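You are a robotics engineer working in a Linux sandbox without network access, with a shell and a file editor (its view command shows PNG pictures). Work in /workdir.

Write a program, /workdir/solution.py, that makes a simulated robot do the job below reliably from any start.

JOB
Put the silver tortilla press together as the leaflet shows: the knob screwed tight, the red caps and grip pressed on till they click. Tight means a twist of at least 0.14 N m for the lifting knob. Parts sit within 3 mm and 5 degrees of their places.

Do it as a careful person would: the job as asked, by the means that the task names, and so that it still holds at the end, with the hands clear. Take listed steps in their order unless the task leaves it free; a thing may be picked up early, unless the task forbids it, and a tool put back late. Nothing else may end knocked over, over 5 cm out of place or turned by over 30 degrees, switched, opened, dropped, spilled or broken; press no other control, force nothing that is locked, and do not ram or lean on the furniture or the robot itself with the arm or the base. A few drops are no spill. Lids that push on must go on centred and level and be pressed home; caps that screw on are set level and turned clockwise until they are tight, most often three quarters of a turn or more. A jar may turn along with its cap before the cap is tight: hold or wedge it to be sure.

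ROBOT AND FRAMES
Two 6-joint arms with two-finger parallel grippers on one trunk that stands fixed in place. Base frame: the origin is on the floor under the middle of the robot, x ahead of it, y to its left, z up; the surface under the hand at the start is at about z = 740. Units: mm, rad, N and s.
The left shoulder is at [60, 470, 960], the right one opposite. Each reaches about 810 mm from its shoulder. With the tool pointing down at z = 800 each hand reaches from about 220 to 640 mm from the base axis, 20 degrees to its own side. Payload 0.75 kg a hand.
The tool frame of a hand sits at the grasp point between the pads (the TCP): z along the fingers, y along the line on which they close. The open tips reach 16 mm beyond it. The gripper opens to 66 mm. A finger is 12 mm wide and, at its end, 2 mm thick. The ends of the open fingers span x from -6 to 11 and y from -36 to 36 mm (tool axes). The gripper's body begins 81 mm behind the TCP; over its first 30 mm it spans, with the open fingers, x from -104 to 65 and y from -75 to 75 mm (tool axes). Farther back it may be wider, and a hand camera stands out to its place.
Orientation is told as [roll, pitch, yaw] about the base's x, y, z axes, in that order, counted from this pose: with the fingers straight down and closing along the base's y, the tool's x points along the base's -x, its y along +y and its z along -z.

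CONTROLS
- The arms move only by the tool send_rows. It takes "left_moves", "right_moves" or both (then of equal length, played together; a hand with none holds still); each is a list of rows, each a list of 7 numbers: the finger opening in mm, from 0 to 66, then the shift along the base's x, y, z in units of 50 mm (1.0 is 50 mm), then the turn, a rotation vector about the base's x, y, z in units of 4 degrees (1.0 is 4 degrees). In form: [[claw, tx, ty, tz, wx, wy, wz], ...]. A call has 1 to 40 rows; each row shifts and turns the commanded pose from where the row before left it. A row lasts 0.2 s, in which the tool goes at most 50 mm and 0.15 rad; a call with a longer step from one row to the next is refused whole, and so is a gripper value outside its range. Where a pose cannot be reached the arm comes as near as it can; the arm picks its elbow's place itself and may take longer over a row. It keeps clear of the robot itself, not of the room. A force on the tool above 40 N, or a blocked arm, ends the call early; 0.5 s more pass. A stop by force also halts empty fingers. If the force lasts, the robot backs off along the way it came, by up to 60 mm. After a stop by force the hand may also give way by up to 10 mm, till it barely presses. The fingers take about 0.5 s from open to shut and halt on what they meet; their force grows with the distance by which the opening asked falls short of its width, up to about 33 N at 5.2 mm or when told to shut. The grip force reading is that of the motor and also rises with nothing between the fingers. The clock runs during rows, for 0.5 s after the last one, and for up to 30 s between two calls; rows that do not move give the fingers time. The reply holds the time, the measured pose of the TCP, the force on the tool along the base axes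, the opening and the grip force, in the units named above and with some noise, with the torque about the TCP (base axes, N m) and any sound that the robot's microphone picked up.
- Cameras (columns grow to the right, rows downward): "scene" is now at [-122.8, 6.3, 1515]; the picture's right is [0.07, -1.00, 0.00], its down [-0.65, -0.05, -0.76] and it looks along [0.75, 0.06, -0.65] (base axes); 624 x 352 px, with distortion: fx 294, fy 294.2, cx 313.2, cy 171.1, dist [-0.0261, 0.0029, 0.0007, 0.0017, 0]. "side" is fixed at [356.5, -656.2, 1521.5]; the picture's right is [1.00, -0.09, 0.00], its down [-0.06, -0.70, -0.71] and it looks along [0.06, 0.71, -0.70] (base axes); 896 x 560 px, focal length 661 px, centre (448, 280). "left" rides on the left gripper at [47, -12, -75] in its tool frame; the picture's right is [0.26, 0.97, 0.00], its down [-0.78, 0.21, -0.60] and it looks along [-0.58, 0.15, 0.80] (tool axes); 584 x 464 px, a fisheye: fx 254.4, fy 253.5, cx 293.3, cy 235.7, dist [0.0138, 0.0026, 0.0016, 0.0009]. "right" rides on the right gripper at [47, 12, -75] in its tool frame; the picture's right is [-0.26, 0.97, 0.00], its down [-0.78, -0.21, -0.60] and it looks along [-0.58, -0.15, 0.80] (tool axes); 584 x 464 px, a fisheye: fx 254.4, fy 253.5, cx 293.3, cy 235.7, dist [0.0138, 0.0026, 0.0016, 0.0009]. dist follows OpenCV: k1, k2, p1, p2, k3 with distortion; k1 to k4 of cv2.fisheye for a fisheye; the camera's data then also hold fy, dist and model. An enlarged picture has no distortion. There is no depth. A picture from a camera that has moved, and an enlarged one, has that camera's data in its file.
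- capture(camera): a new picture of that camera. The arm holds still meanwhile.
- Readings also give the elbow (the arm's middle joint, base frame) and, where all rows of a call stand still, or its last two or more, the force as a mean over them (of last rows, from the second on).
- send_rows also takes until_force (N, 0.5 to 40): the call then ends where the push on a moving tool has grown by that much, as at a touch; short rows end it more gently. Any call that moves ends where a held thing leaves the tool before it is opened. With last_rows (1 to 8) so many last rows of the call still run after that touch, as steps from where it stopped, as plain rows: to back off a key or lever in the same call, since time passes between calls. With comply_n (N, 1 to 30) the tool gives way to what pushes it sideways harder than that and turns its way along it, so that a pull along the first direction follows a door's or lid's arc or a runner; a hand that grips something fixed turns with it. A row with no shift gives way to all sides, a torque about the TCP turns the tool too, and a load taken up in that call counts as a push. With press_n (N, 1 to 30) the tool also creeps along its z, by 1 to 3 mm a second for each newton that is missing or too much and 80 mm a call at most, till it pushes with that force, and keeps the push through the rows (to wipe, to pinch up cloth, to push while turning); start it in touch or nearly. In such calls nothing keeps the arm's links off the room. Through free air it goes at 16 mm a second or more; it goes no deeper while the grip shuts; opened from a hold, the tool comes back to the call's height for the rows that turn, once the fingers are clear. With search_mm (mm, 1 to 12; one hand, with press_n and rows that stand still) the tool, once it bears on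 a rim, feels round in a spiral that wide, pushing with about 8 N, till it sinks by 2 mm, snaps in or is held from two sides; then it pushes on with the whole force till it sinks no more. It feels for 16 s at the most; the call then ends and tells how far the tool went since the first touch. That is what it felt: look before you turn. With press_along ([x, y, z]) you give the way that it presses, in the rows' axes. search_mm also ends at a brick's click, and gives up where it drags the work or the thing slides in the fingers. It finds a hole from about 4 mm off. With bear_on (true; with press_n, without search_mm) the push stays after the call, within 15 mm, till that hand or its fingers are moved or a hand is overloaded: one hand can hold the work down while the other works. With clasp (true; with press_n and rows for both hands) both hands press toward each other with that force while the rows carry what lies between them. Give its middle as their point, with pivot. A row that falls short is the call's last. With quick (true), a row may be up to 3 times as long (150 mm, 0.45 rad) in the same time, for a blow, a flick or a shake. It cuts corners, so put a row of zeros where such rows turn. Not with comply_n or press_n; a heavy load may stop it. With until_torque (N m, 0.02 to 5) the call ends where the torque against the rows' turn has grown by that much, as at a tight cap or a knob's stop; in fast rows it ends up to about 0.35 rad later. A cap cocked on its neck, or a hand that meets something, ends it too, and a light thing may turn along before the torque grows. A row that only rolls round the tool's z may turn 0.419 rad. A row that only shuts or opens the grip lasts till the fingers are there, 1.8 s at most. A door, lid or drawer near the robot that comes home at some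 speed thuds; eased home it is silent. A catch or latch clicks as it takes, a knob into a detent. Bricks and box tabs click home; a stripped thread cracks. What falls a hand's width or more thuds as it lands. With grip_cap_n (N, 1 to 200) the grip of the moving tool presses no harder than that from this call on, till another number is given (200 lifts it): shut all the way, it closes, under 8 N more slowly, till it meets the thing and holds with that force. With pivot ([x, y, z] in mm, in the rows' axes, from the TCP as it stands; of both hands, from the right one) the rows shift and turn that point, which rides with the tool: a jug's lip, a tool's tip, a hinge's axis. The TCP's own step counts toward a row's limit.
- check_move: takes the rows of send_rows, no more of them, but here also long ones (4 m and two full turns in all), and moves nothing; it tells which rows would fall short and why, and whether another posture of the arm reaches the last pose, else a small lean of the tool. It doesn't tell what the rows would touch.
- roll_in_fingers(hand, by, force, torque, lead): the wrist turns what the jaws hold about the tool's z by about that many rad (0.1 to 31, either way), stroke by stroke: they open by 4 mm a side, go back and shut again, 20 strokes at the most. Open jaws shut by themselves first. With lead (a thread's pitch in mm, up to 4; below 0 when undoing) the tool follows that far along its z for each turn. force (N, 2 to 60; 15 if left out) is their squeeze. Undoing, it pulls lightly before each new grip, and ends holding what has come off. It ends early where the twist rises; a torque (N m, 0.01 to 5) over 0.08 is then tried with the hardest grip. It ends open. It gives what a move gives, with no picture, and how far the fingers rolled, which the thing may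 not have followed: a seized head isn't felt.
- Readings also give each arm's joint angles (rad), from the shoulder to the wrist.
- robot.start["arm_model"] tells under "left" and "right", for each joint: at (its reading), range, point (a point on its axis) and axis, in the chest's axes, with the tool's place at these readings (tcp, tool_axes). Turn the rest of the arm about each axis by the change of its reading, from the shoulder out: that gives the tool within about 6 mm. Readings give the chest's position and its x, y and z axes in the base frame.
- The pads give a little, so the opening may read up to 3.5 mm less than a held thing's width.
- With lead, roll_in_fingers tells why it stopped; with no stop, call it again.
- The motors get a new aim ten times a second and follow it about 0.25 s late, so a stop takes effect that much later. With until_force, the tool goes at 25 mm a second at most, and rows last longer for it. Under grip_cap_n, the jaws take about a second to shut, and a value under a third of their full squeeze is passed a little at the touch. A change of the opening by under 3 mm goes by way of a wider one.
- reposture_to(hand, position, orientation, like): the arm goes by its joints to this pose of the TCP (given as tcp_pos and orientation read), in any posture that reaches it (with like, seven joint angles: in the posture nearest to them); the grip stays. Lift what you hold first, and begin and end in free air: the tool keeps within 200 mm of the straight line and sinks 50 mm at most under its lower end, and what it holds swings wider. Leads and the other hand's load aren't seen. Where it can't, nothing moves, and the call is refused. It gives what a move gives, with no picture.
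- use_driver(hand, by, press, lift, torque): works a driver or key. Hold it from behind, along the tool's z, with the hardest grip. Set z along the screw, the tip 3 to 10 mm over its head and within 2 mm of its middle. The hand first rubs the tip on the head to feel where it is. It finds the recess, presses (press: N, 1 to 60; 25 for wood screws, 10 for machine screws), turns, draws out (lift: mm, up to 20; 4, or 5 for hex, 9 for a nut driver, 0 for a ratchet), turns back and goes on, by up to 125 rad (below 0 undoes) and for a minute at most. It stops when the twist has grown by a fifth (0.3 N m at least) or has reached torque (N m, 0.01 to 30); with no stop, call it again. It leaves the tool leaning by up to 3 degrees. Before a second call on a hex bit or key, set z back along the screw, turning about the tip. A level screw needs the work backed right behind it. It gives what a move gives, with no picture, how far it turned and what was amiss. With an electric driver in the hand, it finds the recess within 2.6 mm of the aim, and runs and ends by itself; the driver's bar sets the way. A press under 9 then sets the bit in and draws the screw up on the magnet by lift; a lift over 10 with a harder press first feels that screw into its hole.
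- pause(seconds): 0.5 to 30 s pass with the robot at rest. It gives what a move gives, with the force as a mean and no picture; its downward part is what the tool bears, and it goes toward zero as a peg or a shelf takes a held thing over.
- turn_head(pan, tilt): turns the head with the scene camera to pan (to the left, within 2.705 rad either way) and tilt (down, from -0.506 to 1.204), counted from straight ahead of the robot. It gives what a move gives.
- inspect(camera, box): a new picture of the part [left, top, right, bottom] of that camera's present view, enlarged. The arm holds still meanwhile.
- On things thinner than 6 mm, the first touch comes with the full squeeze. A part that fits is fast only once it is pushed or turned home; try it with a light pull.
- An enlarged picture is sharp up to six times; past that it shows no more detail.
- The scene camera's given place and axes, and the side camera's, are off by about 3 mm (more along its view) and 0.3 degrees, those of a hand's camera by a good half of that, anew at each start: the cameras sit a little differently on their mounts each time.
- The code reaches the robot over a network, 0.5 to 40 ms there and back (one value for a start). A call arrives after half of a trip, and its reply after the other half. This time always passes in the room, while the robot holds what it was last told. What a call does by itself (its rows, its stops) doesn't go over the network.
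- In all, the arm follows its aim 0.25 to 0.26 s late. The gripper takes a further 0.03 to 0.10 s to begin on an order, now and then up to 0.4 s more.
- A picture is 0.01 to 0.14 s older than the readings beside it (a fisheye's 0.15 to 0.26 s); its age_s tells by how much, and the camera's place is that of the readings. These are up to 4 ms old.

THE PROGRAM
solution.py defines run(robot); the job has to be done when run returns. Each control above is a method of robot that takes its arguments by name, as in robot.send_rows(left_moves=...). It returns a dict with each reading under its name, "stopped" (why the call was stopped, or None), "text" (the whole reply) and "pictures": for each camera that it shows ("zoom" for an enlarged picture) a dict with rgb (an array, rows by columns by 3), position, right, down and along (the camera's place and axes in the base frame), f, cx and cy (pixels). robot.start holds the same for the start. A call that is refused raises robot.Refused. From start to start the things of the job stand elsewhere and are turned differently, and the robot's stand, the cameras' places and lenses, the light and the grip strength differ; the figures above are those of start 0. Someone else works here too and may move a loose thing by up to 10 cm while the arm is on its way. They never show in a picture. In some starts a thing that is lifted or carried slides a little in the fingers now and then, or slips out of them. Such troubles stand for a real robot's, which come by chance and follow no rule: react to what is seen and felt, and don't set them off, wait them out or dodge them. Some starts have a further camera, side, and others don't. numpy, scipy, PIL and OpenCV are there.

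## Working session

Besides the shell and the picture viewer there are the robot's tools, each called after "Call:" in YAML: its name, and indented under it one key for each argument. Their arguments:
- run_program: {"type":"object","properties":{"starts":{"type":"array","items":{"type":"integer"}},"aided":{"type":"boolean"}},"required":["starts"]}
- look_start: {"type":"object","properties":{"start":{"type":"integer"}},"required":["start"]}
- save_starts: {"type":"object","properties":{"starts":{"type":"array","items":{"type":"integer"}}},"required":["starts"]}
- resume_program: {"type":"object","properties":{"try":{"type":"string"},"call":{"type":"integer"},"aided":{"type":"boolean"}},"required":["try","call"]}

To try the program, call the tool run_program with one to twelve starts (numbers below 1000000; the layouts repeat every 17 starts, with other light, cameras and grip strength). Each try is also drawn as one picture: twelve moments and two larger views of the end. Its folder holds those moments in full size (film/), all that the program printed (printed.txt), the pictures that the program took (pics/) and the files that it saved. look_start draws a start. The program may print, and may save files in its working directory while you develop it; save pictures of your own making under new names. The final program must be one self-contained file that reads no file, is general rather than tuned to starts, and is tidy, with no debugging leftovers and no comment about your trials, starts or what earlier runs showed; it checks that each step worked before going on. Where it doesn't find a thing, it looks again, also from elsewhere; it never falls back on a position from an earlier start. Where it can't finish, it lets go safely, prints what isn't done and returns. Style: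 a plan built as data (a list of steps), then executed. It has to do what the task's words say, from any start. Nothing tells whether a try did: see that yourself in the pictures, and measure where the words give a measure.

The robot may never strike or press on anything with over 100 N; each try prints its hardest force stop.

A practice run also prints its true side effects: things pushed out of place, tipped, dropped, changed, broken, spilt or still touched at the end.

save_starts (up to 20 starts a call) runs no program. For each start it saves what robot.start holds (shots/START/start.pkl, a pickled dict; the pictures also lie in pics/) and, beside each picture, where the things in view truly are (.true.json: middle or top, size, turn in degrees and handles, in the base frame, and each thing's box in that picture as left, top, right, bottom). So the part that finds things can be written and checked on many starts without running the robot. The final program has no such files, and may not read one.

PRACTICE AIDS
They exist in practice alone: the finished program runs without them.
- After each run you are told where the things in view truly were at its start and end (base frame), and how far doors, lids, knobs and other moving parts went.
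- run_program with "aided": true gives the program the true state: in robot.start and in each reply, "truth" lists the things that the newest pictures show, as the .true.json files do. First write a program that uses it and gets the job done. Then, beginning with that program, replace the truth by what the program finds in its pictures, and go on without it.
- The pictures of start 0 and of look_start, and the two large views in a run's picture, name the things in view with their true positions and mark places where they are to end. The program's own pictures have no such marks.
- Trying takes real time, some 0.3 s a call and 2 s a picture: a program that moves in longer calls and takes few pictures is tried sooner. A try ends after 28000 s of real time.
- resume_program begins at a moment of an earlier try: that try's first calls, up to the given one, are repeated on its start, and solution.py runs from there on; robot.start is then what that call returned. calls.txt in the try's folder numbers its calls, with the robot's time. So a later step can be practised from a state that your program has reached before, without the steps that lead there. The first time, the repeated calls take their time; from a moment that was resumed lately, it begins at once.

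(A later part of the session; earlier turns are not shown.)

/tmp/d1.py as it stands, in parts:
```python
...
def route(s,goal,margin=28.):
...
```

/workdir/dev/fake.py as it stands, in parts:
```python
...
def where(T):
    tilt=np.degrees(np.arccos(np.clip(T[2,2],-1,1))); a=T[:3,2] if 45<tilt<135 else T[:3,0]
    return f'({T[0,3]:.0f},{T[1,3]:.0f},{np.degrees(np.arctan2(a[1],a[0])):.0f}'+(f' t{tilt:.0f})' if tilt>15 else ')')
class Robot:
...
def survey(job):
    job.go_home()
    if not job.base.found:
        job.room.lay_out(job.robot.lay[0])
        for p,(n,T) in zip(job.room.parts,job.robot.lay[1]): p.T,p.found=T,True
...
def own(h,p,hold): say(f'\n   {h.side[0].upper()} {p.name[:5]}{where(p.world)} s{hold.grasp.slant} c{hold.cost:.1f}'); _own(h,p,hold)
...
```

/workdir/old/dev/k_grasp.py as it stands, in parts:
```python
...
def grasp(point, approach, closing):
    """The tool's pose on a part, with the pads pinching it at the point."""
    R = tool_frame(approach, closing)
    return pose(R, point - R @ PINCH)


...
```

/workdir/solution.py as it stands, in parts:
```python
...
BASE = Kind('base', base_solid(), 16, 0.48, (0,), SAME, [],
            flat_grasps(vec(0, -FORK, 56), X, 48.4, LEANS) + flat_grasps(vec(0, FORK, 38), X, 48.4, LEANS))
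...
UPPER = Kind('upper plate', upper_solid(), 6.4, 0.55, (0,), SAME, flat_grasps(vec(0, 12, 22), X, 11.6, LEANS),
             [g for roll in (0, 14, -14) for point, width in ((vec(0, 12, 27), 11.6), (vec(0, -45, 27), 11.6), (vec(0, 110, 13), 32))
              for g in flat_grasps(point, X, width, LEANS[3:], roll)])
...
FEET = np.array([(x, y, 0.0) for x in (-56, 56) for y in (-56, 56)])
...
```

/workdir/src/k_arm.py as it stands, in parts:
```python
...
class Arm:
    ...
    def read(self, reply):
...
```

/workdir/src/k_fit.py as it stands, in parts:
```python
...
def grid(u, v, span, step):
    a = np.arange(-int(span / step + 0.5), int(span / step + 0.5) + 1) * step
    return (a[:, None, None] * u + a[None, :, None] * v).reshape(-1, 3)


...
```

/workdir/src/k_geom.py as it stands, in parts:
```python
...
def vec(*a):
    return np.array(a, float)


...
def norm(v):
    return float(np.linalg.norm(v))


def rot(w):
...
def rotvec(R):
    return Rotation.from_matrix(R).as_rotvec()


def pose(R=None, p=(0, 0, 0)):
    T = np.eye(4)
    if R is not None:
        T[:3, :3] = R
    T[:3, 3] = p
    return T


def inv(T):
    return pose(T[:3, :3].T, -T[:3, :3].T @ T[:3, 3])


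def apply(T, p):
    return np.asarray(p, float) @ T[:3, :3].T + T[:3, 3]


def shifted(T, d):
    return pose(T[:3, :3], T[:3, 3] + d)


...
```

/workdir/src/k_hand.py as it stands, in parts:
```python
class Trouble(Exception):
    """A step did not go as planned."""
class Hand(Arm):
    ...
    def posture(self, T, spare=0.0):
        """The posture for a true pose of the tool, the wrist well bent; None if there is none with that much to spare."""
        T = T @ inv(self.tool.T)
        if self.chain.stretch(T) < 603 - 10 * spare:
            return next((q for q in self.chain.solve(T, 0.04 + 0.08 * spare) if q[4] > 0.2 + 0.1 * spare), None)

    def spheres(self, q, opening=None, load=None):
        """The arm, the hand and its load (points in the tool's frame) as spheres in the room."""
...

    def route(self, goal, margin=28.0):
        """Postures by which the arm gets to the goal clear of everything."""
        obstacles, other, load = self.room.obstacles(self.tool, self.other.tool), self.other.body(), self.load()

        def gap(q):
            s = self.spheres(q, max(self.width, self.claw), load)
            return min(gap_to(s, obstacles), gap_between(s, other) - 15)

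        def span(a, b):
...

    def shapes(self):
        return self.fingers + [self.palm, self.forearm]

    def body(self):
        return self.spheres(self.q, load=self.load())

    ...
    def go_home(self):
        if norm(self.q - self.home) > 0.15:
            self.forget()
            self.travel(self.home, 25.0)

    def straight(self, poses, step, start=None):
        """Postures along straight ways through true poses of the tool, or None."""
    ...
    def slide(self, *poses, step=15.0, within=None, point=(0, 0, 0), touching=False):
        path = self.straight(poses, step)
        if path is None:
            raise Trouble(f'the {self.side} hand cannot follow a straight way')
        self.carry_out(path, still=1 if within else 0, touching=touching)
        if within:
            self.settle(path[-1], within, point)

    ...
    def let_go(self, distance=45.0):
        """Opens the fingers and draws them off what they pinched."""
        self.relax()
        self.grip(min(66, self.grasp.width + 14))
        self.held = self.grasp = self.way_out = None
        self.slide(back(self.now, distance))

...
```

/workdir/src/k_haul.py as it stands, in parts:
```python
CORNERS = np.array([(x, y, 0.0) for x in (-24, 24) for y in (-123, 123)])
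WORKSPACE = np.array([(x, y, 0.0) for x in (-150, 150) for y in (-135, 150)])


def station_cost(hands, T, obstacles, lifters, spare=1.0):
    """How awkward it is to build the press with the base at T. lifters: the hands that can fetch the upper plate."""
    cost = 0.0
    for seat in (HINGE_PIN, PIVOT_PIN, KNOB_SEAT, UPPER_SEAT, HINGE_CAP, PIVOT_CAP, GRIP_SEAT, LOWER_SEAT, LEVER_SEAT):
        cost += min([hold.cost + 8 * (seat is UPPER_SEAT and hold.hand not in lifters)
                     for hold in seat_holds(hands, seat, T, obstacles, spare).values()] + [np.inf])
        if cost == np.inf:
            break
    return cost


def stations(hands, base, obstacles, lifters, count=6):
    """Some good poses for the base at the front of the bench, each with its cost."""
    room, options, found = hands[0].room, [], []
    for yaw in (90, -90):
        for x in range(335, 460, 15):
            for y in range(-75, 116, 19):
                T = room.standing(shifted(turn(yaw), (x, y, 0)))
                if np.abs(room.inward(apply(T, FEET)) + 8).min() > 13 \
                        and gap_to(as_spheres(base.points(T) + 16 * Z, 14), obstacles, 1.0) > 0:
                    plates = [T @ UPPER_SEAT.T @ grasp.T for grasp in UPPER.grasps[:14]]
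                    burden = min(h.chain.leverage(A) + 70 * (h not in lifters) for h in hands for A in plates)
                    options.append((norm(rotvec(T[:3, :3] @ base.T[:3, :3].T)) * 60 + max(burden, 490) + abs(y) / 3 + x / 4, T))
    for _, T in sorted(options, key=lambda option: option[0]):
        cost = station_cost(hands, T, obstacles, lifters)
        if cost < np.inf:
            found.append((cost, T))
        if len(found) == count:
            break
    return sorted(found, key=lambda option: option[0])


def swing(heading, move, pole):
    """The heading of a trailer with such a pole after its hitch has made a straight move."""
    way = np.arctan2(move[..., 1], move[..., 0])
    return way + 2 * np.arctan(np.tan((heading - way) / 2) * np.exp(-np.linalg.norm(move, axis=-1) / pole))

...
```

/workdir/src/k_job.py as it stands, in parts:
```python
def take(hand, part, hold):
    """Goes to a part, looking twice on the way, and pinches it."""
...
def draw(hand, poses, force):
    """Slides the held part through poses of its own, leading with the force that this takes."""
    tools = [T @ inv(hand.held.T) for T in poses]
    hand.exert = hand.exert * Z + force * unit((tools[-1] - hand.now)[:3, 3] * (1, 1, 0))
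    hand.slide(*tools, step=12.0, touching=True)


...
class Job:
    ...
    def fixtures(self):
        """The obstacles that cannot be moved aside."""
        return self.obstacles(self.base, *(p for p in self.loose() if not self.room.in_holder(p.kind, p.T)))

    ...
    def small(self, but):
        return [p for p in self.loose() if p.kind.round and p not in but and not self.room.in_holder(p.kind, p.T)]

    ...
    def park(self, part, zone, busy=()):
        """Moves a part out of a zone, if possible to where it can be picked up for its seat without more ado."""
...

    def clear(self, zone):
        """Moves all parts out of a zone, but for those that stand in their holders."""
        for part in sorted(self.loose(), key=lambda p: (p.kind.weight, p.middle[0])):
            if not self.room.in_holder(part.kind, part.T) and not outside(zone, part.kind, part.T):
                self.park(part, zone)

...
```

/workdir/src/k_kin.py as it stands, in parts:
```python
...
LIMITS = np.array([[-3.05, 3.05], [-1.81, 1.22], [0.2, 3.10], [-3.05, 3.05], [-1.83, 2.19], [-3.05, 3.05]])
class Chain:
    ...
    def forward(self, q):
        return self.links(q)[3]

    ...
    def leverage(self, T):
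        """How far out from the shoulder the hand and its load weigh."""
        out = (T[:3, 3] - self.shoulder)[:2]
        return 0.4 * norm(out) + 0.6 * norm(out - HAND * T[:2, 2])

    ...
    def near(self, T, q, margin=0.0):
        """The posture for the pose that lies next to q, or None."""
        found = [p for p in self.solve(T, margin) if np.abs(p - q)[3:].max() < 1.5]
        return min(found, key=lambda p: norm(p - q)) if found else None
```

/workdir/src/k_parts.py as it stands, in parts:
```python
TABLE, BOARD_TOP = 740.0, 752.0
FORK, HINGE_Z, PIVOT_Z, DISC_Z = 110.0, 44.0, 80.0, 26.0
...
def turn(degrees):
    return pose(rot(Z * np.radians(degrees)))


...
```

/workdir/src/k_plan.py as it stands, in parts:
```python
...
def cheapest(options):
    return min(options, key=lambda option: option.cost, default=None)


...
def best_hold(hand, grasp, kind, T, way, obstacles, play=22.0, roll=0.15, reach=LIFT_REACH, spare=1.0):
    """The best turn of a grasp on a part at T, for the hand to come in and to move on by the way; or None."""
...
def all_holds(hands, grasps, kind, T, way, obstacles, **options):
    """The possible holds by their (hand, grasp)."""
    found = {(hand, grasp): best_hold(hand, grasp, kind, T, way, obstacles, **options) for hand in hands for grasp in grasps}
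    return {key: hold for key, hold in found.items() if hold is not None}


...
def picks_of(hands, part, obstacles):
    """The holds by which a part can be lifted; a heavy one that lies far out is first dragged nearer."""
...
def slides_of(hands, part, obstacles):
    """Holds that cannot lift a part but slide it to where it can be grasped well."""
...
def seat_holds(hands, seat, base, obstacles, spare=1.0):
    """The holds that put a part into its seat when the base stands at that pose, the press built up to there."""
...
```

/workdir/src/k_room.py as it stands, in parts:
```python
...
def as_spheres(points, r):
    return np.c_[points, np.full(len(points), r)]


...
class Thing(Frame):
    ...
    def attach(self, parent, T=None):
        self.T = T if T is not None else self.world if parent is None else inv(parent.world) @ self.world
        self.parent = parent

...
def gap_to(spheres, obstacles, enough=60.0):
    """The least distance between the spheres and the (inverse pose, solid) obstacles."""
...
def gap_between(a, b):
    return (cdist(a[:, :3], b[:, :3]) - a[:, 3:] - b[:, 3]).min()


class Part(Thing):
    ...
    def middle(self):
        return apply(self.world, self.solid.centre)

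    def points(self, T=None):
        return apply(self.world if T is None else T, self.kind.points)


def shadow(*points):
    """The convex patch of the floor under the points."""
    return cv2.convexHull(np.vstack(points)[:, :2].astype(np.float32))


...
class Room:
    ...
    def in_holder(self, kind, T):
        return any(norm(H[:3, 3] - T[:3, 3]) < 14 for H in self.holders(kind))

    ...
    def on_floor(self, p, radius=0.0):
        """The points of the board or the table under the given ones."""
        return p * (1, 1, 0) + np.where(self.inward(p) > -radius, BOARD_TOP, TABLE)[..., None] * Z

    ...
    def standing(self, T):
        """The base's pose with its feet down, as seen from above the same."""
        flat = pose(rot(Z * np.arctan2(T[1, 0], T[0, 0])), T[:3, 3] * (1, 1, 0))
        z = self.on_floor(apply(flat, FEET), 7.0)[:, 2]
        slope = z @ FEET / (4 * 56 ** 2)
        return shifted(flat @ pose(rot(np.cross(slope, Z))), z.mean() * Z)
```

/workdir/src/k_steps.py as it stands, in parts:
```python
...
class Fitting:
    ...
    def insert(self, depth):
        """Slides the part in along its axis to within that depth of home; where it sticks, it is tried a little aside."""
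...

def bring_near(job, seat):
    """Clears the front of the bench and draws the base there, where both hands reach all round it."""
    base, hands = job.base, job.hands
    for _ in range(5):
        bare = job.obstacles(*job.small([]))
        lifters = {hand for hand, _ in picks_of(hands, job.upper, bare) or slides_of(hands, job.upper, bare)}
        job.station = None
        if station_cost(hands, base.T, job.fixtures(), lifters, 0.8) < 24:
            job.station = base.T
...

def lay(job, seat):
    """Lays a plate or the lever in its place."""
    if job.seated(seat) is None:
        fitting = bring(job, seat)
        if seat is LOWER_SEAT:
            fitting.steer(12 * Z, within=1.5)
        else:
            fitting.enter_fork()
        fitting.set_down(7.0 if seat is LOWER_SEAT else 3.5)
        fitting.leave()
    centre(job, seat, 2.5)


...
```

```bash
cd /workdir; cp -r src old/src_ctx5; python3 - <<'P'
import sys; sys.path.insert(0,'dev'); from subs import *
cut('hand','    def route(self, goal','    def shapes','''    def route(self, goal):
        """Postures by which the arm gets to the goal clear of everything, or None."""
        obstacles, other, load = self.room.obstacles(self.tool, self.other.tool), self.other.body(), self.load()

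        def gap(q):
            s = self.spheres(q, max(self.width, self.claw), load)
            return min(gap_to(s, obstacles), gap_between(s, other) - 15)

        def span(a, b):
            return norm((b - a) * (600, 600, 450, 160, 220, 110))

        def free(a, b):
            s, whole = 0.0, span(a, b) + 1e-6
            while s < whole:
                q = a + (b - a) * s / whole
                spare = gap(q) - min([margin] + [g + margin / 230 * span(q, end) for end, g in ends])
                if spare < 0:
                    return False
                s += max(12.0, spare)
            return True

        def raised(q):
            T = self.chain.forward(q)
            found = [self.chain.near(shifted(T, d), q, 0.05) for d in (55 * Z, 110 * Z, -70 * T[:3, 2])]
            return [p for p in found if p is not None] + [q + up for up in lifts]

        lifts = [vec(0, -0.16, 0, 0, 0.16, 0), vec(0, -0.32, 0.05, 0, 0.27, 0), vec(0, -0.55, 0.35, 0, 0.2, 0)]
        ways = [[]] + [[p] for q in (self.q, goal, (self.q + goal) / 2) for p in raised(q)]
        ways += [[a, *via, b] for a in raised(self.q) for b in raised(goal) for via in ([], [(a + b) / 2 + lifts[1]], [self.home])]
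        ways.sort(key=lambda way: sum(map(span, [self.q] + way, way + [goal])))
        noise = np.random.default_rng(0).normal(size=(120, 2, 6)) * (0.3, 0.2, 0.3, 0.4, 0.3, 0.5) + lifts[1]
        detours = [[raised(self.q)[0], self.q + a, goal + b, raised(goal)[0]] for a, b in noise]
        for margin, tried in ((28, ways), (16, ways + detours), (7, ways + detours)):
            ends = [(q, min(gap(q), margin) - 4) for q in (self.q, goal)]
            for way in tried:
                way = [np.clip(q, LIMITS[:, 0] + (0.05, 0.05, 0.05, 0.05, 2.0, 0.05), LIMITS[:, 1] - 0.05) for q in way]
                if all(map(free, [self.q] + way, way + [goal])):
                    return way + [goal]

''')
open('src/k_haul.py','w').write('''CORNERS = np.array([(x, y, 0.0) for x in (-24, 24) for y in (-123, 123)])
WORKSPACE = np.array([(x, y, 0.0) for x in (-150, 150) for y in (-135, 150)])
MOST_WRING = 760.0


def station_cost(hands, T, obstacles, lifters, spare=1.0):
    """How awkward it is to build the press with the base at T. lifters: the hands that can fetch the upper plate."""
    cost = 0.0
    for seat in (HINGE_PIN, PIVOT_PIN, KNOB_SEAT, UPPER_SEAT, HINGE_CAP, PIVOT_CAP, GRIP_SEAT, LOWER_SEAT, LEVER_SEAT):
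        holds = seat_holds(lifters if seat is UPPER_SEAT else hands, seat, T, obstacles, spare)
        if not holds:
            return np.inf
        cost += cheapest(holds.values()).cost
    return cost


def stations(hands, base, obstacles, lifters, count=6):
    """Some good poses for the base at the front of the bench, each with its cost."""
    room, options, found = hands[0].room, [], []
    for yaw in (90, -90):
        for x in range(335, 460, 15):
            for y in range(-75, 116, 19):
                T = room.standing(shifted(turn(yaw), (x, y, 0)))
                if np.abs(room.inward(apply(T, FEET)) + 8).min() > 13 \\
                        and gap_to(as_spheres(base.points(T) + 16 * Z, 14), obstacles, 1.0) > 0:
                    burden = min(h.chain.leverage(T @ UPPER_SEAT.T @ g.T) for h in lifters for g in UPPER.grasps[:14])
                    options.append((norm(rotvec(T[:3, :3] @ base.T[:3, :3].T)) * 60 + max(burden, 490) + abs(y) / 3 + x / 4, T))
    for _, T in sorted(options, key=lambda option: option[0]):
        cost = station_cost(hands, T, obstacles, lifters)
        if cost < np.inf:
            found.append((cost, T))
        if len(found) == count:
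            break
    return sorted(found, key=lambda option: option[0])


def plan_view(T):
    """A pose as seen from above: its place and its x axis, as complex numbers."""
    return T[0, 3] + 1j * T[1, 3], np.exp(1j * np.arctan2(T[1, 0], T[0, 0]))


class Hauls:
    """Ways to draw the base between poses by one of its forks, which goes straight, flat or with that end raised."""

    def __init__(self, hands, a, b, end, raised):
        self.end, self.raised, self.room = end, raised, hands[0].room
        share, fork = np.linspace(0, 1, 17)[:, None], 1j * end * FORK
        swing, move = np.angle(b[1] / a[1]), b[0] - a[0] + fork * (b[1] - a[1])
        self.axis = a[1] * np.exp(1j * share * swing)
        hitch = a[0] + fork * a[1] + share * move
        self.middle = hitch - fork * self.axis
        pole, spread, friction = (166, 56, 6.0) if raised else (110, 79, 9.0)
        slip = move / (1j * end * self.axis) - 1j * pole * swing
        share = friction / (np.hypot(np.abs(slip), spread * swing) + 1e-6)
        self.force, self.wring = share * slip * 1j * end * self.axis, share * (spread ** 2 * swing - pole * slip.imag)
        wring = np.abs(self.wring).max(0)
        out = np.min([np.abs(hitch - complex(*h.chain.shoulder[:2])).max(0) for h in hands], 0)
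        self.cost = 2 + 3 * raised + (np.abs(move) + 60 * np.abs(swing)) / 150 + (wring / 500) ** 4 + np.maximum(out - 560, 0) / 30
        self.cost[(wring > MOST_WRING) | (hitch.real.min(0) < 215) | (out > (600 if raised else 700)) | self.catch()] = np.inf

    def inward(self, points):
        p = self.middle[..., None] + self.axis[..., None] * (points[:, 0] + 1j * points[:, 1])
        return self.room.inward(np.stack([p.real, p.imag, 0 * p.real], -1))

    def catch(self):
        """Whether a foot, or a fork whose feet are both off the board, would run against the board's edge."""
        feet = self.inward(FEET)
        low = np.tile(np.maximum(feet[..., :2], feet[..., 2:]) < 0, 2)
        down = (FEET[:, 1] * self.end < 0) | (not self.raised)

        def meets(inward, off):
            least = np.minimum.accumulate(inward)
            return (down & (least < off) & (inward - least > 6) & (inward > -10)).any((0, 2))

        return meets(feet + 9, 8) | meets(np.where(low, self.inward(CORNERS), 30), 0)


class Haul:
    """One of those ways, with the hold for it if there is one."""

    def __init__(self, hauls, i, hands, base, obstacles):
        self.room, self.end, self.raised, self.cost = hauls.room, hauls.end, hauls.raised, hauls.cost[i]
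        self.force, self.wring, self.hold = hauls.force[:, i], hauls.wring[:, i], None
        self.poses = [pose(rot(Z * np.angle(a)), (p.real, p.imag, 0)) for p, a in zip(hauls.middle[:, i], hauls.axis[:, i])]
        start, *poses = [self.room.standing(self.poses[0])] + [self.stance(T) for T in self.poses[2::2]]
        if any(gap_to(as_spheres(base.points(T) + 28 * Z, 10), obstacles, 1.0) < 0 for T in poses):
            return
        grasps = [g for g in BASE.hauls if g.T[1, 3] * self.end > 0]
        options = dict(roll=0.2, reach=LIFT_REACH + 20 if self.raised else np.inf)
        holds = all_holds(hands, grasps, BASE, poses[-1], 0 * Z, obstacles + [(inv(poses[-1]), base.solid)], **options)
        for hold in sorted(holds.values(), key=lambda h: h.cost - abs(h.grasp.slant) / 60):
            hand, first = hold.hand, best_hold(hold.hand, hold.grasp, BASE, start, 0 * Z, obstacles, **options)
            if first and hand.straight([T @ hold.T for T in poses], 40.0, hand.posture(start @ hold.T)) \\
                    and all(best_hold(hand, hold.grasp, BASE, T, 0 * Z, obstacles, **options) for T in poses[1:-1:2]):
                self.hold, self.spheres = first, np.vstack([first.spheres, hold.spheres])
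                return

    def stance(self, T):
        """The base's pose on the way."""
        if not self.raised:
            return self.room.standing(T)
        heel = self.room.on_floor(apply(T, FEET[FEET[:, 1] * self.end < 0]), 7.0).mean(0)
        tilt = self.end * np.arcsin((BOARD_TOP + 5 - heel[2]) / 112)
        return pose(T[:3, :3] @ rot(X * tilt), heel) @ pose(None, 56 * self.end * Y)


def plan_hauls(hands, base, station, obstacles):
    """One haul that ends at the station, or two with a stop in between; none if no such way is found."""
    a, b = plan_view(base.T), plan_view(station)
    places = (a[0] + b[0]) / 2 + grid(X, Y, 200, 20.0)[:, :2] @ (1, 1j)
    turns = np.sqrt(a[1] / b[1]) * b[1] * np.exp(1j * np.radians(np.arange(-60, 61, 10)))
    stops = np.r_[b[0], np.repeat(places, len(turns))], np.r_[b[1], np.tile(turns, len(places))]
    modes = [(end, raised) for end in (1, -1) for raised in (False, True)]
    legs = [[Hauls(hands, *ends, *mode) for mode in modes] for ends in ((a, stops), (stops, b))]
    first, second = (np.array([hauls.cost for hauls in leg]) for leg in legs)
    second[:, 0] = 0
    second[:, np.abs(legs[0][0].inward(FEET)[-1] + 8).min(1) < 10] += 4
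    cost = first[:, None] + second
    for _ in range(60):
        j, k, i = np.unravel_index(cost.argmin(), cost.shape)
        if cost[j, k, i] == np.inf:
            break
        alike = (np.abs(stops[0] - stops[0][i]) < 35) & (np.abs(stops[1] - stops[1][i]) < 0.25)
        hauls = [Haul(legs[0][j], i, hands, base, obstacles)]
        if hauls[0].hold is None:
            cost[j, :, alike] = np.inf
            continue
        hauls += [Haul(legs[1][k], i, hands, base, obstacles)] if i else []
        if hauls[-1].hold is not None:
            return hauls
        cost[:, k, alike] = np.inf
    return []
''')
cut('steps','def bring_near','def lay(','''def haul_base(job, haul, drift):
    """Draws the base along; drift: that of the room when the haul was planned."""
    base, hand, room = job.base, haul.hold.hand, job.room
    hand.other.go_home()
    take(hand, base, haul.hold)
    own(hand, base, haul.hold)
    base.seat, lift = BASE_SEAT, (5.5 if haul.raised else 2.0) * Z
    poses = [shifted(T, room.drift - drift) for T in haul.poses]
    hand.exert = lift
    if haul.raised:
        hand.slide(haul.stance(poses[0]) @ haul.hold.T, step=4.0, within=3.0)
    for i in range(2, len(poses), 4):
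        hand.exert, hand.wring = lift + 0.8 * vec(haul.force[i].real, haul.force[i].imag, 0), 0.8 * haul.wring[i]
        hand.slide(*[haul.stance(T) @ haul.hold.T for T in poses[i - 1:i + 3]], touching=True)
    hand.exert, hand.wring = 0 * Z, 0.0
    hand.slide(room.standing(poses[-1]) @ haul.hold.T, step=4.0, touching=True)
    base.attach(None, room.standing(base.world))
    hand.let_go()


def bring_near(job, seat):
    """Clears the front of the bench and draws the base there, where both hands reach all round it."""
    base, hands = job.base, job.hands
    for _ in range(7):
        bare = job.obstacles(*job.small([]))
        lifters = {hand for hand, _ in picks_of(hands, job.upper, bare) or slides_of(hands, job.upper, bare)} or hands
        job.station = None
        if station_cost(hands, base.T, job.fixtures(), lifters, 0.8) < 24:
            job.station = base.T
            job.clear(job.zone())
            job.park(job.upper, job.zone())
            job.station = None
            return
        best, hauls = np.inf, []
        for cost, T in stations(hands, base, job.fixtures(), lifters):
            found = plan_hauls(hands, base, T, job.fixtures()) if cost + 2 * max(1, len(hauls)) + 1 < best else []
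            if found and cost + sum(haul.cost for haul in found) < best:
                best, hauls, job.station = cost + sum(haul.cost for haul in found), found, T
        if not hauls:
            break
        drift, zone = job.room.drift, job.zone()
        for haul in hauls:
            zone += [shadow(base.points(a), base.points(b)) for a, b in zip(haul.poses[::4], haul.poses[4::4])]
            zone += [shadow(haul.spheres[haul.spheres[:, 2] - haul.spheres[:, 3] < 800])]
        for part in job.small([]):
            job.park(part, zone)
        job.park(job.upper, zone)
        job.clear(zone)
        haul_base(job, hauls[0], drift)
        job.survey()
    raise Trouble('the base cannot be brought to where both hands reach it')


''')
sub('job',"hand.exert = hand.exert * Z\n            with suppress","hand.exert, hand.wring = hand.exert * Z, 0.0\n            with suppress")
sub('plan','''            if all(q is not None and np.abs(q - postures[0]).max() < 1.2 for q in postures if postures[0] is not None) \\
                    and postures[0] is not None:
''','''            if all(q is not None for q in postures) and np.ptp(postures, axis=0).max() < 1.2:
''')
P
cat > dev/d2.py <<'P'
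import sys; sys.argv,ns=sys.argv[:1],sys.argv[1:]
__name__='x'; exec(open('/workdir/dev/fake.py').read())
for n in map(int,ns):
    r=Robot(n); job=Job(r); job.survey(); hands=job.hands; base=job.base; t0=time.time()
    bare = job.obstacles(*job.small([]))
    lifters = {hand for hand, _ in picks_of(hands, job.upper, bare) or slides_of(hands, job.upper, bare)}
    print('==',n,where(base.T),'lifters',[h.side for h in lifters],'now %.1f'%station_cost(hands, base.T, job.fixtures(), lifters or hands, 0.8))
    for cost,T in stations(hands, base, job.fixtures(), lifters or hands)[:3]:
        hs=plan_hauls(hands,base,T,job.fixtures())
        print('  st %.1f'%cost,where(T),' | '.join(f'{h.hold.hand.side[0]} e{h.end}{"^"*h.raised} s{h.hold.grasp.slant} {where(h.poses[-1])} w{np.abs(h.wring).max():.0f} c{h.cost:.1f}' for h in hs),'t%.0f'%(time.time()-t0),flush=True)
P
(python3 dev/d2.py 0 1 3 4 5 6 7 > /tmp/a.txt 2>&1 & python3 dev/d2.py 8 9 11 12 13 14 16 > /tmp/b.txt 2>&1; wait); cat /tmp/a.txt /tmp/b.txt
```

```text
== 0 (560,135,-74) lifters ['right'] now inf
  st 5.8 (365,-56,-90) l e-1 s15 (365,-56,-90) w741 c8.7 t3
  st 5.8 (380,-56,-90) l e-1 s15 (370,-60,-82) w634 c7.1 | r e-1 s-30 (380,-56,-90) w312 c2.4 t4
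  st 6.1 (365,-37,-90) l e-1 s15 (365,-37,-90) w706 c7.7 t5
== 1 (564,161,-90) lifters ['right'] now inf
  st 5.6 (380,-56,-90) l e-1 s15 (380,-56,-90) w755 c9.3 t3
  st 5.8 (350,-56,-90) l e-1 s0 (350,-56,-90) w705 c8.0 t4
  st 6.1 (350,-75,-90) l e-1 s0 (350,-75,-90) w733 c9.2 t5
== 3 (620,96,91) lifters ['right'] now inf
  st 5.4 (335,-37,-90) l e1 s0 (477,90,130) w749 c9.1 | l e-1 s0 (335,-37,-90) w707 c10.5 t18
  st 5.6 (380,-75,90) l e1 s-15 (380,-75,90) w579 c6.6 t19
  st 6.1 (425,-75,90) l e1 s-15 (425,-75,90) w657 c8.1 t20
== 4 (364,202,160) lifters ['right'] now inf
  st 5.5 (395,-75,90) l e-1 s-15 (320,-56,125) w580 c6.7 | r e-1^ s-50 (395,-75,90) w303 c7.4 t9
  st 5.7 (410,-75,90)  t9
  st 5.8 (395,-56,90)  t10
== 5 (602,158,-91) lifters ['right'] now inf
  st 5.8 (365,-56,-90) l e-1 s15 (365,-56,-90) w673 c7.5 t3
  st 5.8 (380,-56,-90) l e-1 s15 (380,-56,-90) w696 c8.0 t4
  st 6.1 (365,-37,-90) l e-1 s15 (365,-37,-90) w639 c6.7 t5
== 6 (456,99,83) lifters ['right'] now inf
  st 5.5 (395,-75,90) l e1^ s-40 (565,52,87) w308 c6.3 | l e1 s-15 (395,-75,90) w622 c6.8 t9
  st 5.7 (410,-75,90) l e1^ s-40 (593,72,87) w107 c6.5 | l e1 s-15 (410,-75,90) w650 c7.7 t9
  st 5.8 (395,-56,90) l e1^ s-40 (565,62,87) w234 c6.0 | l e1 s-15 (395,-56,90) w593 c5.8 t10
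== 7 (491,270,-83) lifters ['left'] now inf
  st 6.5 (395,58,-90) l e-1 s30 (643,224,-86) w426 c3.6 | l e-1 s15 (395,58,-90) w562 c5.6 t4
  st 6.7 (410,58,-90) l e1 s15 (430,184,-146) w262 c4.4 | l e-1 s-15 (410,58,-90) w445 c4.5 t5
  st 6.9 (365,58,-90) l e-1 s-50 (428,164,-36) w356 c3.8 | l e1 s40 (365,58,-90) w319 c4.7 t5
== 8 (501,254,88) lifters [] now inf
  st 5.9 (395,77,90) l e1 s-40 (648,186,89) w398 c3.5 | l e1 s-15 (395,77,90) w403 c4.3 t8
  st 6.7 (395,58,90) l e1 s-30 (648,196,89) w343 c3.3 | l e1 s-15 (395,58,90) w486 c4.8 t8
  st 7.5 (410,58,90) l e1 s-30 (616,196,89) w426 c3.4 | l e1 s15 (410,58,90) w562 c5.3 t9
== 9 (560,208,-90) lifters ['right', 'left'] now inf
  st 5.9 (350,58,-90) l e-1 s-30 (350,58,-90) w576 c5.5 t4
  st 5.9 (365,58,-90) l e-1 s-30 (365,58,-90) w604 c5.8 t5
  st 6.1 (365,39,-90) l e-1 s-15 (365,39,-90) w649 c6.5 t6
== 11 (619,197,89) lifters ['left', 'right'] now inf
  st 5.9 (395,-56,90) l e1 s-15 (395,-56,90) w754 c9.8 t10
  st 6.3 (410,-56,90) l e1 s0 (354,-29,89) w661 c7.4 | r e1 s15 (410,-56,90) w414 c2.9 t10
  st 6.7 (395,58,90) l e1 s15 (395,58,90) w538 c5.1 t11
== 12 (433,102,-104) lifters ['right'] now inf
  st 5.8 (365,-56,-90) l e-1^ s30 (539,43,-97) w309 c6.0 | l e-1 s15 (365,-56,-90) w557 c5.0 t3
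  st 5.8 (380,-56,-90) l e-1^ s30 (546,43,-97) w285 c6.0 | l e-1 s15 (380,-56,-90) w571 c5.3 t4
  st 6.1 (365,-37,-90) l e-1 s-40 (399,33,-57) w218 c3.4 | r e1 s40 (365,-37,-90) w403 c6.7 t4
== 13 (572,271,-90) lifters ['left'] now inf
  st 6.8 (395,58,-90) l e-1 s-30 (423,144,-40) w379 c4.3 | l e1 s40 (395,58,-90) w246 c5.1 t4
  st 6.9 (410,58,-90) l e-1 s58 (631,244,-90) w411 c2.9 | l e-1 s30 (410,58,-90) w639 c6.6 t5
  st 7.3 (365,58,-90) l e-1 s-30 (365,58,-90) w711 c8.1 t6
== 14 (571,80,-90) lifters ['right'] now inf
  st 5.7 (365,-56,-90) l e-1 s15 (365,-56,-90) w547 c5.1 t3
  st 5.8 (380,-56,-90) l e-1 s15 (380,-56,-90) w576 c5.5 t4
  st 6.0 (365,-75,-90) l e-1 s15 (365,-75,-90) w597 c6.4 t5
== 16 (623,170,-90) lifters ['right'] now inf
  st 5.4 (335,-56,-90) l e-1 s0 (335,-56,-90) w612 c6.7 t3
  st 5.5 (335,-37,-90) l e-1 s0 (335,-37,-90) w578 c6.2 t4
  st 5.7 (350,-56,-90) l e-1 s15 (350,-56,-90) w632 c6.9 t5
```

```bash
cd /workdir; python3 - <<'P'
import sys; sys.path.insert(0,'dev'); from subs import *
sub('haul',"""        self.cost[(wring > MOST""","""        for part in [p for p in self.room.parts if p.kind is not BASE]:
            d = (complex(*part.middle[:2]) - self.middle) / self.axis
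            in_the_way = np.hypot(d.real, np.maximum(np.abs(d.imag) - 40, 0)).min(0) < 100 + min(part.solid.radius, 80)
            self.cost += in_the_way * (1.5 + max(0, part.middle[0] - 600) / 15)
        self.cost[(wring > MOST""")
sub('haul',"options.append((norm(rotvec(T[:3, :3] @ base.T[:3, :3].T)) * 60 + max(burden, 490) + abs(y) / 3 + x / 4, T))",
"""effort = 60 * norm(rotvec(T[:3, :3] @ base.T[:3, :3].T)) + abs(y - base.T[1, 3]) / 5
                    options.append((effort + max(burden, 490) + abs(y) / 3 + x / 4, T))""")
cut('steps','def bring_near','def lay(','''def lifters_of(job, *without):
    """The hands that can get at the upper plate once the small parts and the given ones are out of the way."""
    bare = job.obstacles(*job.small([]), *without)
    return {hand for hand, _ in picks_of(job.hands, job.upper, bare) or slides_of(job.hands, job.upper, bare)}


def bring_near(job, seat):
    """Clears the front of the bench and draws the base there, where both hands reach all round it."""
    base, upper, hands = job.base, job.upper, job.hands
    for _ in range(7):
        lifters, fixtures, job.station = lifters_of(job), job.fixtures(), None
        if lifters and station_cost(hands, base.T, fixtures, lifters, 0.8) < 20:
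            job.station = base.T
            job.clear(job.zone())
            job.park(upper, job.zone())
            job.station = None
            return
        best, hauls, stays = np.inf, [], [] if lifters else [(inv(upper.T), upper.solid)]
        for cost, T in stations(hands, base, fixtures, stays, lifters or lifters_of(job, base) or hands):
            found = plan_hauls(hands, base, T, fixtures + stays)
            if found and cost + sum(haul.cost for haul in found) < best:
                best, hauls, job.station = cost + sum(haul.cost for haul in found), found, T
        if not hauls:
            break
        drift, zone = job.room.drift, job.zone()
        for haul in hauls:
            zone += [shadow(base.points(a), base.points(b)) for a, b in zip(haul.poses[::4], haul.poses[4::4])]
            zone += [shadow(haul.spheres[haul.spheres[:, 2] - haul.spheres[:, 3] < 800])]
        for part in job.small([]) + [upper] * bool(lifters):
            job.park(part, zone)
        job.clear(zone, but=upper)
        haul_base(job, hauls[0], drift)
        job.survey()
    raise Trouble('the base cannot be brought to where both hands reach it')


''')
sub('haul','def stations(hands, base, obstacles, lifters, count=6):\n    """Some good poses for the base at the front of the bench, each with its cost."""','def stations(hands, base, obstacles, beside, lifters, count=6):\n    """Some good poses for the base at the front of the bench, each with its cost; beside: what stays till it is there."""')
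sub('haul','14), obstacles, 1.0) > 0:','14), obstacles + beside, 1.0) > 0:')
sub('job','def clear(self, zone):','def clear(self, zone, but=None):')
sub('job','if not self.room.in_holder(part.kind, part.T) and not outside','if part is not but and not self.room.in_holder(part.kind, part.T) and not outside')
P
(timeout 560 python3 dev/fake.py 0 1 2 3 4 5 > /tmp/a.txt 2>&1 & timeout 560 python3 dev/fake.py 6 8 9 10 11 12 > /tmp/b.txt 2>&1; wait); cat /tmp/a.txt /tmp/b.txt | tr '\n' ' ' | sed 's/== /\n== /g; s/    */ | /g'
```

```text
== 0: cpu 38 sim 501 looks 109 | R cap(358,-180,-12) s0 c0.3 ->(355,-194,45) | R cap(460,-157,6) s0 c0.3 ->(295,-194,45) | R upper(570,-108,-90) s40 c2.1 drag(485,-137,-90) ->(285,-336,150) | L base(560,135,-74) s15 c2.9 | L lower(671,467,65) s15 c0.5 =>c0.6 w | R upper(285,-336,150) s30 c0.3 =>c2.2 rho511 w | R pin(451,-245,-10) s-75 c0.5 ->(328,126,-150 t83) | L pin(328,126,-150 t83) s-90 c0.4 ->(219,146,30 t83) | L pin(219,146,30 t83) s-48 c0.6 =>c0.7 w | R cap(295,-194,45) s-48 c0.6 =>c1.1 w | R knob(685,-296,0) s-40 c0.7 ->(295,-214,30) | R knob(295,-214,30) s0 c0.3 =>c0.4 | L lever(498,470,180) s0 c0.3 =>c0.3 w  !!! the right hand finds no free way @ slip_in:244 bring:142 fetch:206 hop:167 pick:37 take:4 go:116 travel:109 The tortilla press is put together. 
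== 1: cpu 29 sim 703 looks 161 | L grip(363,168,3) s-60 c0.4 ->(344,261,90 t90) | L knob(378,43,3) s0 c0.4 ->(284,240,-45) | R cap(379,-119,-5) s0 c0.4 ->(345,-180,45) | R upper(560,-53,-90) s40 c2.6 drag(430,-64,-65) ->(296,-322,150) | L base(564,161,-90) s0 c1.2 | L lower(632,358,-175) s0 c0.5 =>c0.4 w | R upper(296,-322,150) s15 c0.3 =>c4.0 rho533 w | R pin(441,-189,9) s-75 c0.5 ->(340,-240,150 t83) | R pin(340,-240,150 t83) s115 c0.5 ->(264,106,60 t83) | L pin(264,106,60 t83) s-48 c0.6 =>c0.7 w | R cap(345,-180,45) s-48 c0.6 =>c1.1 w | L knob(284,240,-45) s0 c0.3 =>c0.3 | L lever(489,520,179) s0 c0.3 =>c0.3 w | R pin(501,-189,7) s-75 c0.5 ->(265,-106,-60 t83) | L pin(265,-106,-60 t83) s115 c0.7 ->(284,180,-0 t83) | L pin(284,180,-0 t83) s-48 c1.0 =>c0.8 w | R cap(535,-269,10) s-40 c0.6 =>c1.5 w | L grip(344,261,90 t90) s90 c0.3 =>c0.8 w 
== 2: cpu 17 sim 198 looks 51 | L grip(629,300,-15) s-60 c0.4 ->(276,209,60 t90) | L knob(349,118,-0) s0 c0.3 ->(335,183,-45) | R cap(485,-22,-17) s20 c0.4 ->(355,-177,165) | R upper(623,-41,-94) s50 c9.2 drag(584,-71,-94) | R upper(584,-71,-94) s40 c2.8 drag(454,-76,-69) ->(286,-319,150) | L base(575,163,-90) s15 c0.4 | L lower(631,468,100) s0 c0.5 =>c0.4 w | R upper(286,-319,150) s30 c0.3 =>c3.6 rho528 w  !!! the pin cannot be grasped the way that its place needs @ slip_in:244 bring:142 fetch:208 The tortilla press is put together. 
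== 3: cpu 36 sim 633 looks 141 | R knob(490,-229,-8) s0 c0.3 ->(418,-274,30) | R cap(416,-180,13) s-40 c0.5 ->(294,125,-75) | R upper(633,-147,-89) s40 c2.3 drag(506,-175,-89) ->(308,-333,-30) | L base(620,96,91) s-15 c6.3 | L lower(694,337,-89) s-30 c0.9 =>c0.7 w | R upper(308,-333,-30) s-30 c0.3 =>c0.4 rho482 w | R pin(514,-285,9) s-48 c0.4 =>c0.8 w | L cap(294,125,-75) s40 c0.8 =>c0.9 w | R knob(418,-274,30) s0 c0.3 =>c0.3 | L lever(555,431,-179) s-40 c0.4 =>c1.8 w | R pin(574,-285,8) s-48 c0.4 =>c0.7 w | R cap(651,-336,-106 t90) s-60 c0.6 ->(294,134,-90 t90) | L cap(294,134,-90 t90) s-48 c1.9 =>c1.1 w | L grip(438,271,-6) s-60 c0.4 =>c2.1 w The tortilla press is put together. 
== 4: cpu 47 sim 714 looks 153 | L grip(430,387,-5) s-60 c0.4 ->(361,368,90 t90) | R knob(384,-253,0) s0 c0.3 ->(363,-273,30) | L cap(470,-86,-11) s-48 c0.7 ->(562,28,105) | R upper(578,-107,-90) s30 c2.2 drag(473,-141,-90) ->(284,-374,0) | L base(364,202,160) s-15 c0.4 | R base(320,-56,125) s-50 c2.4 | L lower(655,455,-107) s-30 c0.7 =>c0.7 w | R upper(284,-374,0) s-15 c0.3 =>c0.4 rho479 w | R pin(458,-243,3) s-48 c0.4 =>c0.8 w | L cap(562,28,105) s40 c0.8 =>c1.0 w | R knob(363,-273,30) s0 c0.3 =>c0.3 | L lever(507,469,180) s-15 c0.4 ->(235,-35,-30) | R lever(235,-35,-30) s-15 c1.3 =>c0.4 w | R pin(518,-243,2) s-48 c0.4 =>c0.7 w | R cap(505,-325,11) s20 c0.5 ->(302,107,60) | L cap(302,107,60) s20 c0.5 =>c0.9 w | L grip(361,368,90 t90) s90 c0.5 =>c0.7 w The tortilla press is put together. 
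== 5: cpu 29 sim 655 looks 151 | R cap(342,-131,10) s0 c0.3 ->(290,-230,45) | R upper(518,-111,-84) s30 c1.7 drag(478,-142,-84) ->(321,-372,150) | L base(602,158,-91) s15 c1.6 | L lower(628,377,90) s-15 c0.5 =>c0.6 w | R upper(321,-372,150) s30 c0.3 =>c0.8 rho494 w | R pin(446,-240,9) s-75 c0.5 ->(308,124,-120 t83) | L pin(308,124,-120 t83) s-90 c0.4 ->(448,151,90 t83) | L pin(448,151,90 t83) s-48 c0.6 =>c0.7 w | R cap(290,-230,45) s-48 c0.5 =>c1.1 w | R knob(548,-312,3) s0 c0.3 =>c0.3 | L lever(492,471,-180) s0 c0.3 =>c0.3 w | R pin(506,-240,9) s-75 c0.5 ->(308,124,-120 t83) | L pin(308,124,-120 t83) s75 c0.4 ->(293,210,30 t83) | L pin(293,210,30 t83) s-48 c0.7 =>c0.8 w | R cap(493,-304,10) s20 c0.5 =>c0.9 w | L grip(328,183,-3 t91) s90 c0.3 =>c1.1 w The tortilla press is put together. 
== 6: cpu 47 sim 666 looks 148 | L grip(462,257,-4) s-60 c0.4 ->(367,268,90 t90) | R knob(410,-129,-1) s0 c0.3 ->(354,-233,45) | R upper(571,-154,-92) s40 c1.8 drag(528,-180,-92) ->(292,-332,0) | L base(456,99,83) s-40 c0.9 | L base(565,71,87) s-15 c3.9 | L lower(648,327,-91) s-15 c0.5 =>c0.6 w | R upper(292,-332,0) s-30 c0.3 =>c1.0 rho497 w | R pin(447,-287,7) s-48 c0.4 =>c0.8 w | R cap(472,-344,-16) s45 c7.4 ->(243,150,120) | L cap(243,150,120) s40 c0.8 =>c1.0 w | R knob(354,-233,45) s0 c0.3 =>c0.3 | L lever(513,425,179) s-40 c0.4 =>c0.6 w | R pin(508,-289,8) s-48 c0.4 =>c0.7 w | R cap(552,-367,15) s-40 c0.6 ->(363,147,-135) | L cap(363,147,-135) s20 c0.5 =>c0.9 w | L grip(367,268,90 t90) s90 c0.3 =>c1.7 w 
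== 8: cpu 80 sim 185 looks 24 | L grip(335,106,3 t91) s90 c0.3 ->(290,-100,150 t90) | L cap(376,19,-10) s0 c0.3 ->(337,279,-30) | L base(501,254,88) s-15 c0.7 | L base(528,215,139) s-50 c4.6 | L base(395,96,90) s40 c0.3 | L base(395,96,90) s40 c0.3 | L base(395,96,90) s40 c0.3 | L base(395,96,90) s40 c0.3 | L base(395,96,90) s40 c0.3  !!! the base cannot be brought to where both hands reach it @ bring_near:201 The tortilla press is put together. 
== 9: cpu 43 sim 724 looks 160 | L grip(356,129,-4) s-60 c0.4 ->(339,269,90 t90) | R cap(365,-35,15) s0 c0.4 ->(320,-192,45) | R upper(554,-6,-90) s58 c6.8 drag(533,-27,-90) | R upper(533,-27,-90) s40 c2.7 drag(404,-45,-65) ->(290,-10,30) | L upper(290,-10,30) s-15 c0.3 ->(288,450,-30) | L base(560,208,-90) s-30 c4.6 | L lower(635,504,92) s15 c0.5 =>c0.6 | L upper(288,450,-30) s-15 c0.3 =>c0.3 rho490 w | L pin(437,-142,14) s-48 c1.4 =>c0.7 w | R cap(320,-192,45) s-48 c0.6 =>c1.1 w | R knob(329,-129,9 t180) s135 c0.7 ->(340,-106,90 t90) | L knob(340,-106,90 t90) s60 c0.6 ->(240,-152,-120) | R knob(240,-152,-120) s-20 c0.3 ->(239,-12,15) | L knob(239,-12,15) s0 c0.3 =>c0.3 | L lever(486,567,179) s0 c0.3 =>c0.3 w | R pin(497,-141,-14) s-75 c0.5 ->(360,-226,120 t83) | L pin(360,-226,120 t83) s-48 c1.0 =>c0.8 w | R cap(384,-182,3) s40 c1.0 =>c1.1 w | L grip(339,269,90 t90) s90 c0.4 =>c1.4 w The tortilla press is put together. 
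== 10: cpu 31 sim 752 looks 172 | L knob(470,22,8) s-20 c0.4 ->(344,176,-45) | R cap(356,-88,7) s0 c0.3 ->(345,-244,45) | R cap(574,-248,3) s0 c0.5 ->(545,-343,15) | R upper(621,-135,2) s50 c9.0 drag(595,-150,-23) | R upper(595,-150,-23) s50 c2.9 drag(601,-180,-23) | R upper(601,-180,-23) s50 c3.5 drag(589,-249,-48) ->(295,-82,30) | R upper(295,-82,30) s-15 c0.3 ->(307,-354,-60) | L base(565,157,-90) s0 c1.5 | L lower(632,487,83) s15 c0.5 =>c0.6 w | R upper(307,-354,-60) s0 c0.5 =>c1.3 rho501 w | R pin(441,-193,7) s-60 c0.5 ->(225,151,-60 t83) | L pin(225,151,-60 t83) s75 c0.5 ->(230,116,30 t83) | L pin(230,116,30 t83) s-48 c0.6 =>c0.7 w | R cap(345,-244,45) s40 c0.8 =>c1.1 w | L knob(344,176,-45) s0 c0.3 =>c0.3 | L lever(490,515,180) s15 c0.4 =>c0.4 w | R pin(501,-193,8) s-48 c0.4 ->(304,236,-90 t83) | L pin(304,236,-90 t83) s-48 c1.3 =>c0.8 w | R cap(545,-343,15) s40 c0.8 =>c1.0 w | L grip(368,370,9) s-60 c0.4 ->(324,230,-120 t90) | L grip(324,230,-120 t90) s90 c0.3 =>c1.2 w The tortilla press is put together. 
== 11: cpu 35 sim 668 looks 150 | R grip(363,57,4) s-60 c0.5 ->(289,-98,-0 t90) | L knob(423,98,-7) s0 c0.3 ->(348,282,-30) | R cap(423,-80,-5) s0 c0.3 ->(288,-158,60) | R upper(588,-2,93) s-50 c6.6 drag(565,-22,93) | R upper(565,-22,93) s-50 c2.8 drag(483,-60,118) ->(288,82,180) | L upper(288,82,180) s-15 c0.3 ->(297,384,-30) | L base(619,197,89) s15 c7.0 | L lower(629,428,90) s15 c0.5 =>c0.6 | L upper(297,384,-30) s-15 c0.4 =>c0.4 rho462 w | R pin(444,-190,9) s-48 c0.4 =>c1.0 w | L cap(288,-158,60) s40 c0.9 =>c0.9 w | L knob(348,282,-30) s0 c0.3 =>c0.3 | L lever(493,523,180) s0 c0.3 =>c0.4 w | R pin(504,-189,10) s-40 c0.4 =>c1.1 w | R cap(572,-262,13 t180) s-135 c2.4 ->(288,-167,90 t90) | L cap(288,-167,90 t90) s48 c1.5 =>c1.0 w | R grip(289,-98,-0 t90) s90 c0.3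 =>c0.7 w 
== 12: cpu 28 sim 223 looks 56 | R knob(411,-167,-3) s0 c0.3 ->(308,-231,45) | R upper(563,-105,-90) s40 c2.1 drag(478,-134,-90) ->(319,-373,150) | L base(433,102,-104) s-40 c0.3 | R base(399,33,-57) s40 c11.5 | L lower(610,444,99) s0 c0.4 =>c0.4 w | R upper(319,-373,150) s30 c0.3 =>c0.8 rho494 w | R pin(444,-241,-13) s-40 c0.4 ->(307,249,-90 t83) | L pin(307,249,-90 t83) s-48 c1.3 =>c0.7 w  !!! no hand can pick up the cap @ press_on:252 bring:142 fetch:201 picks:160 
```

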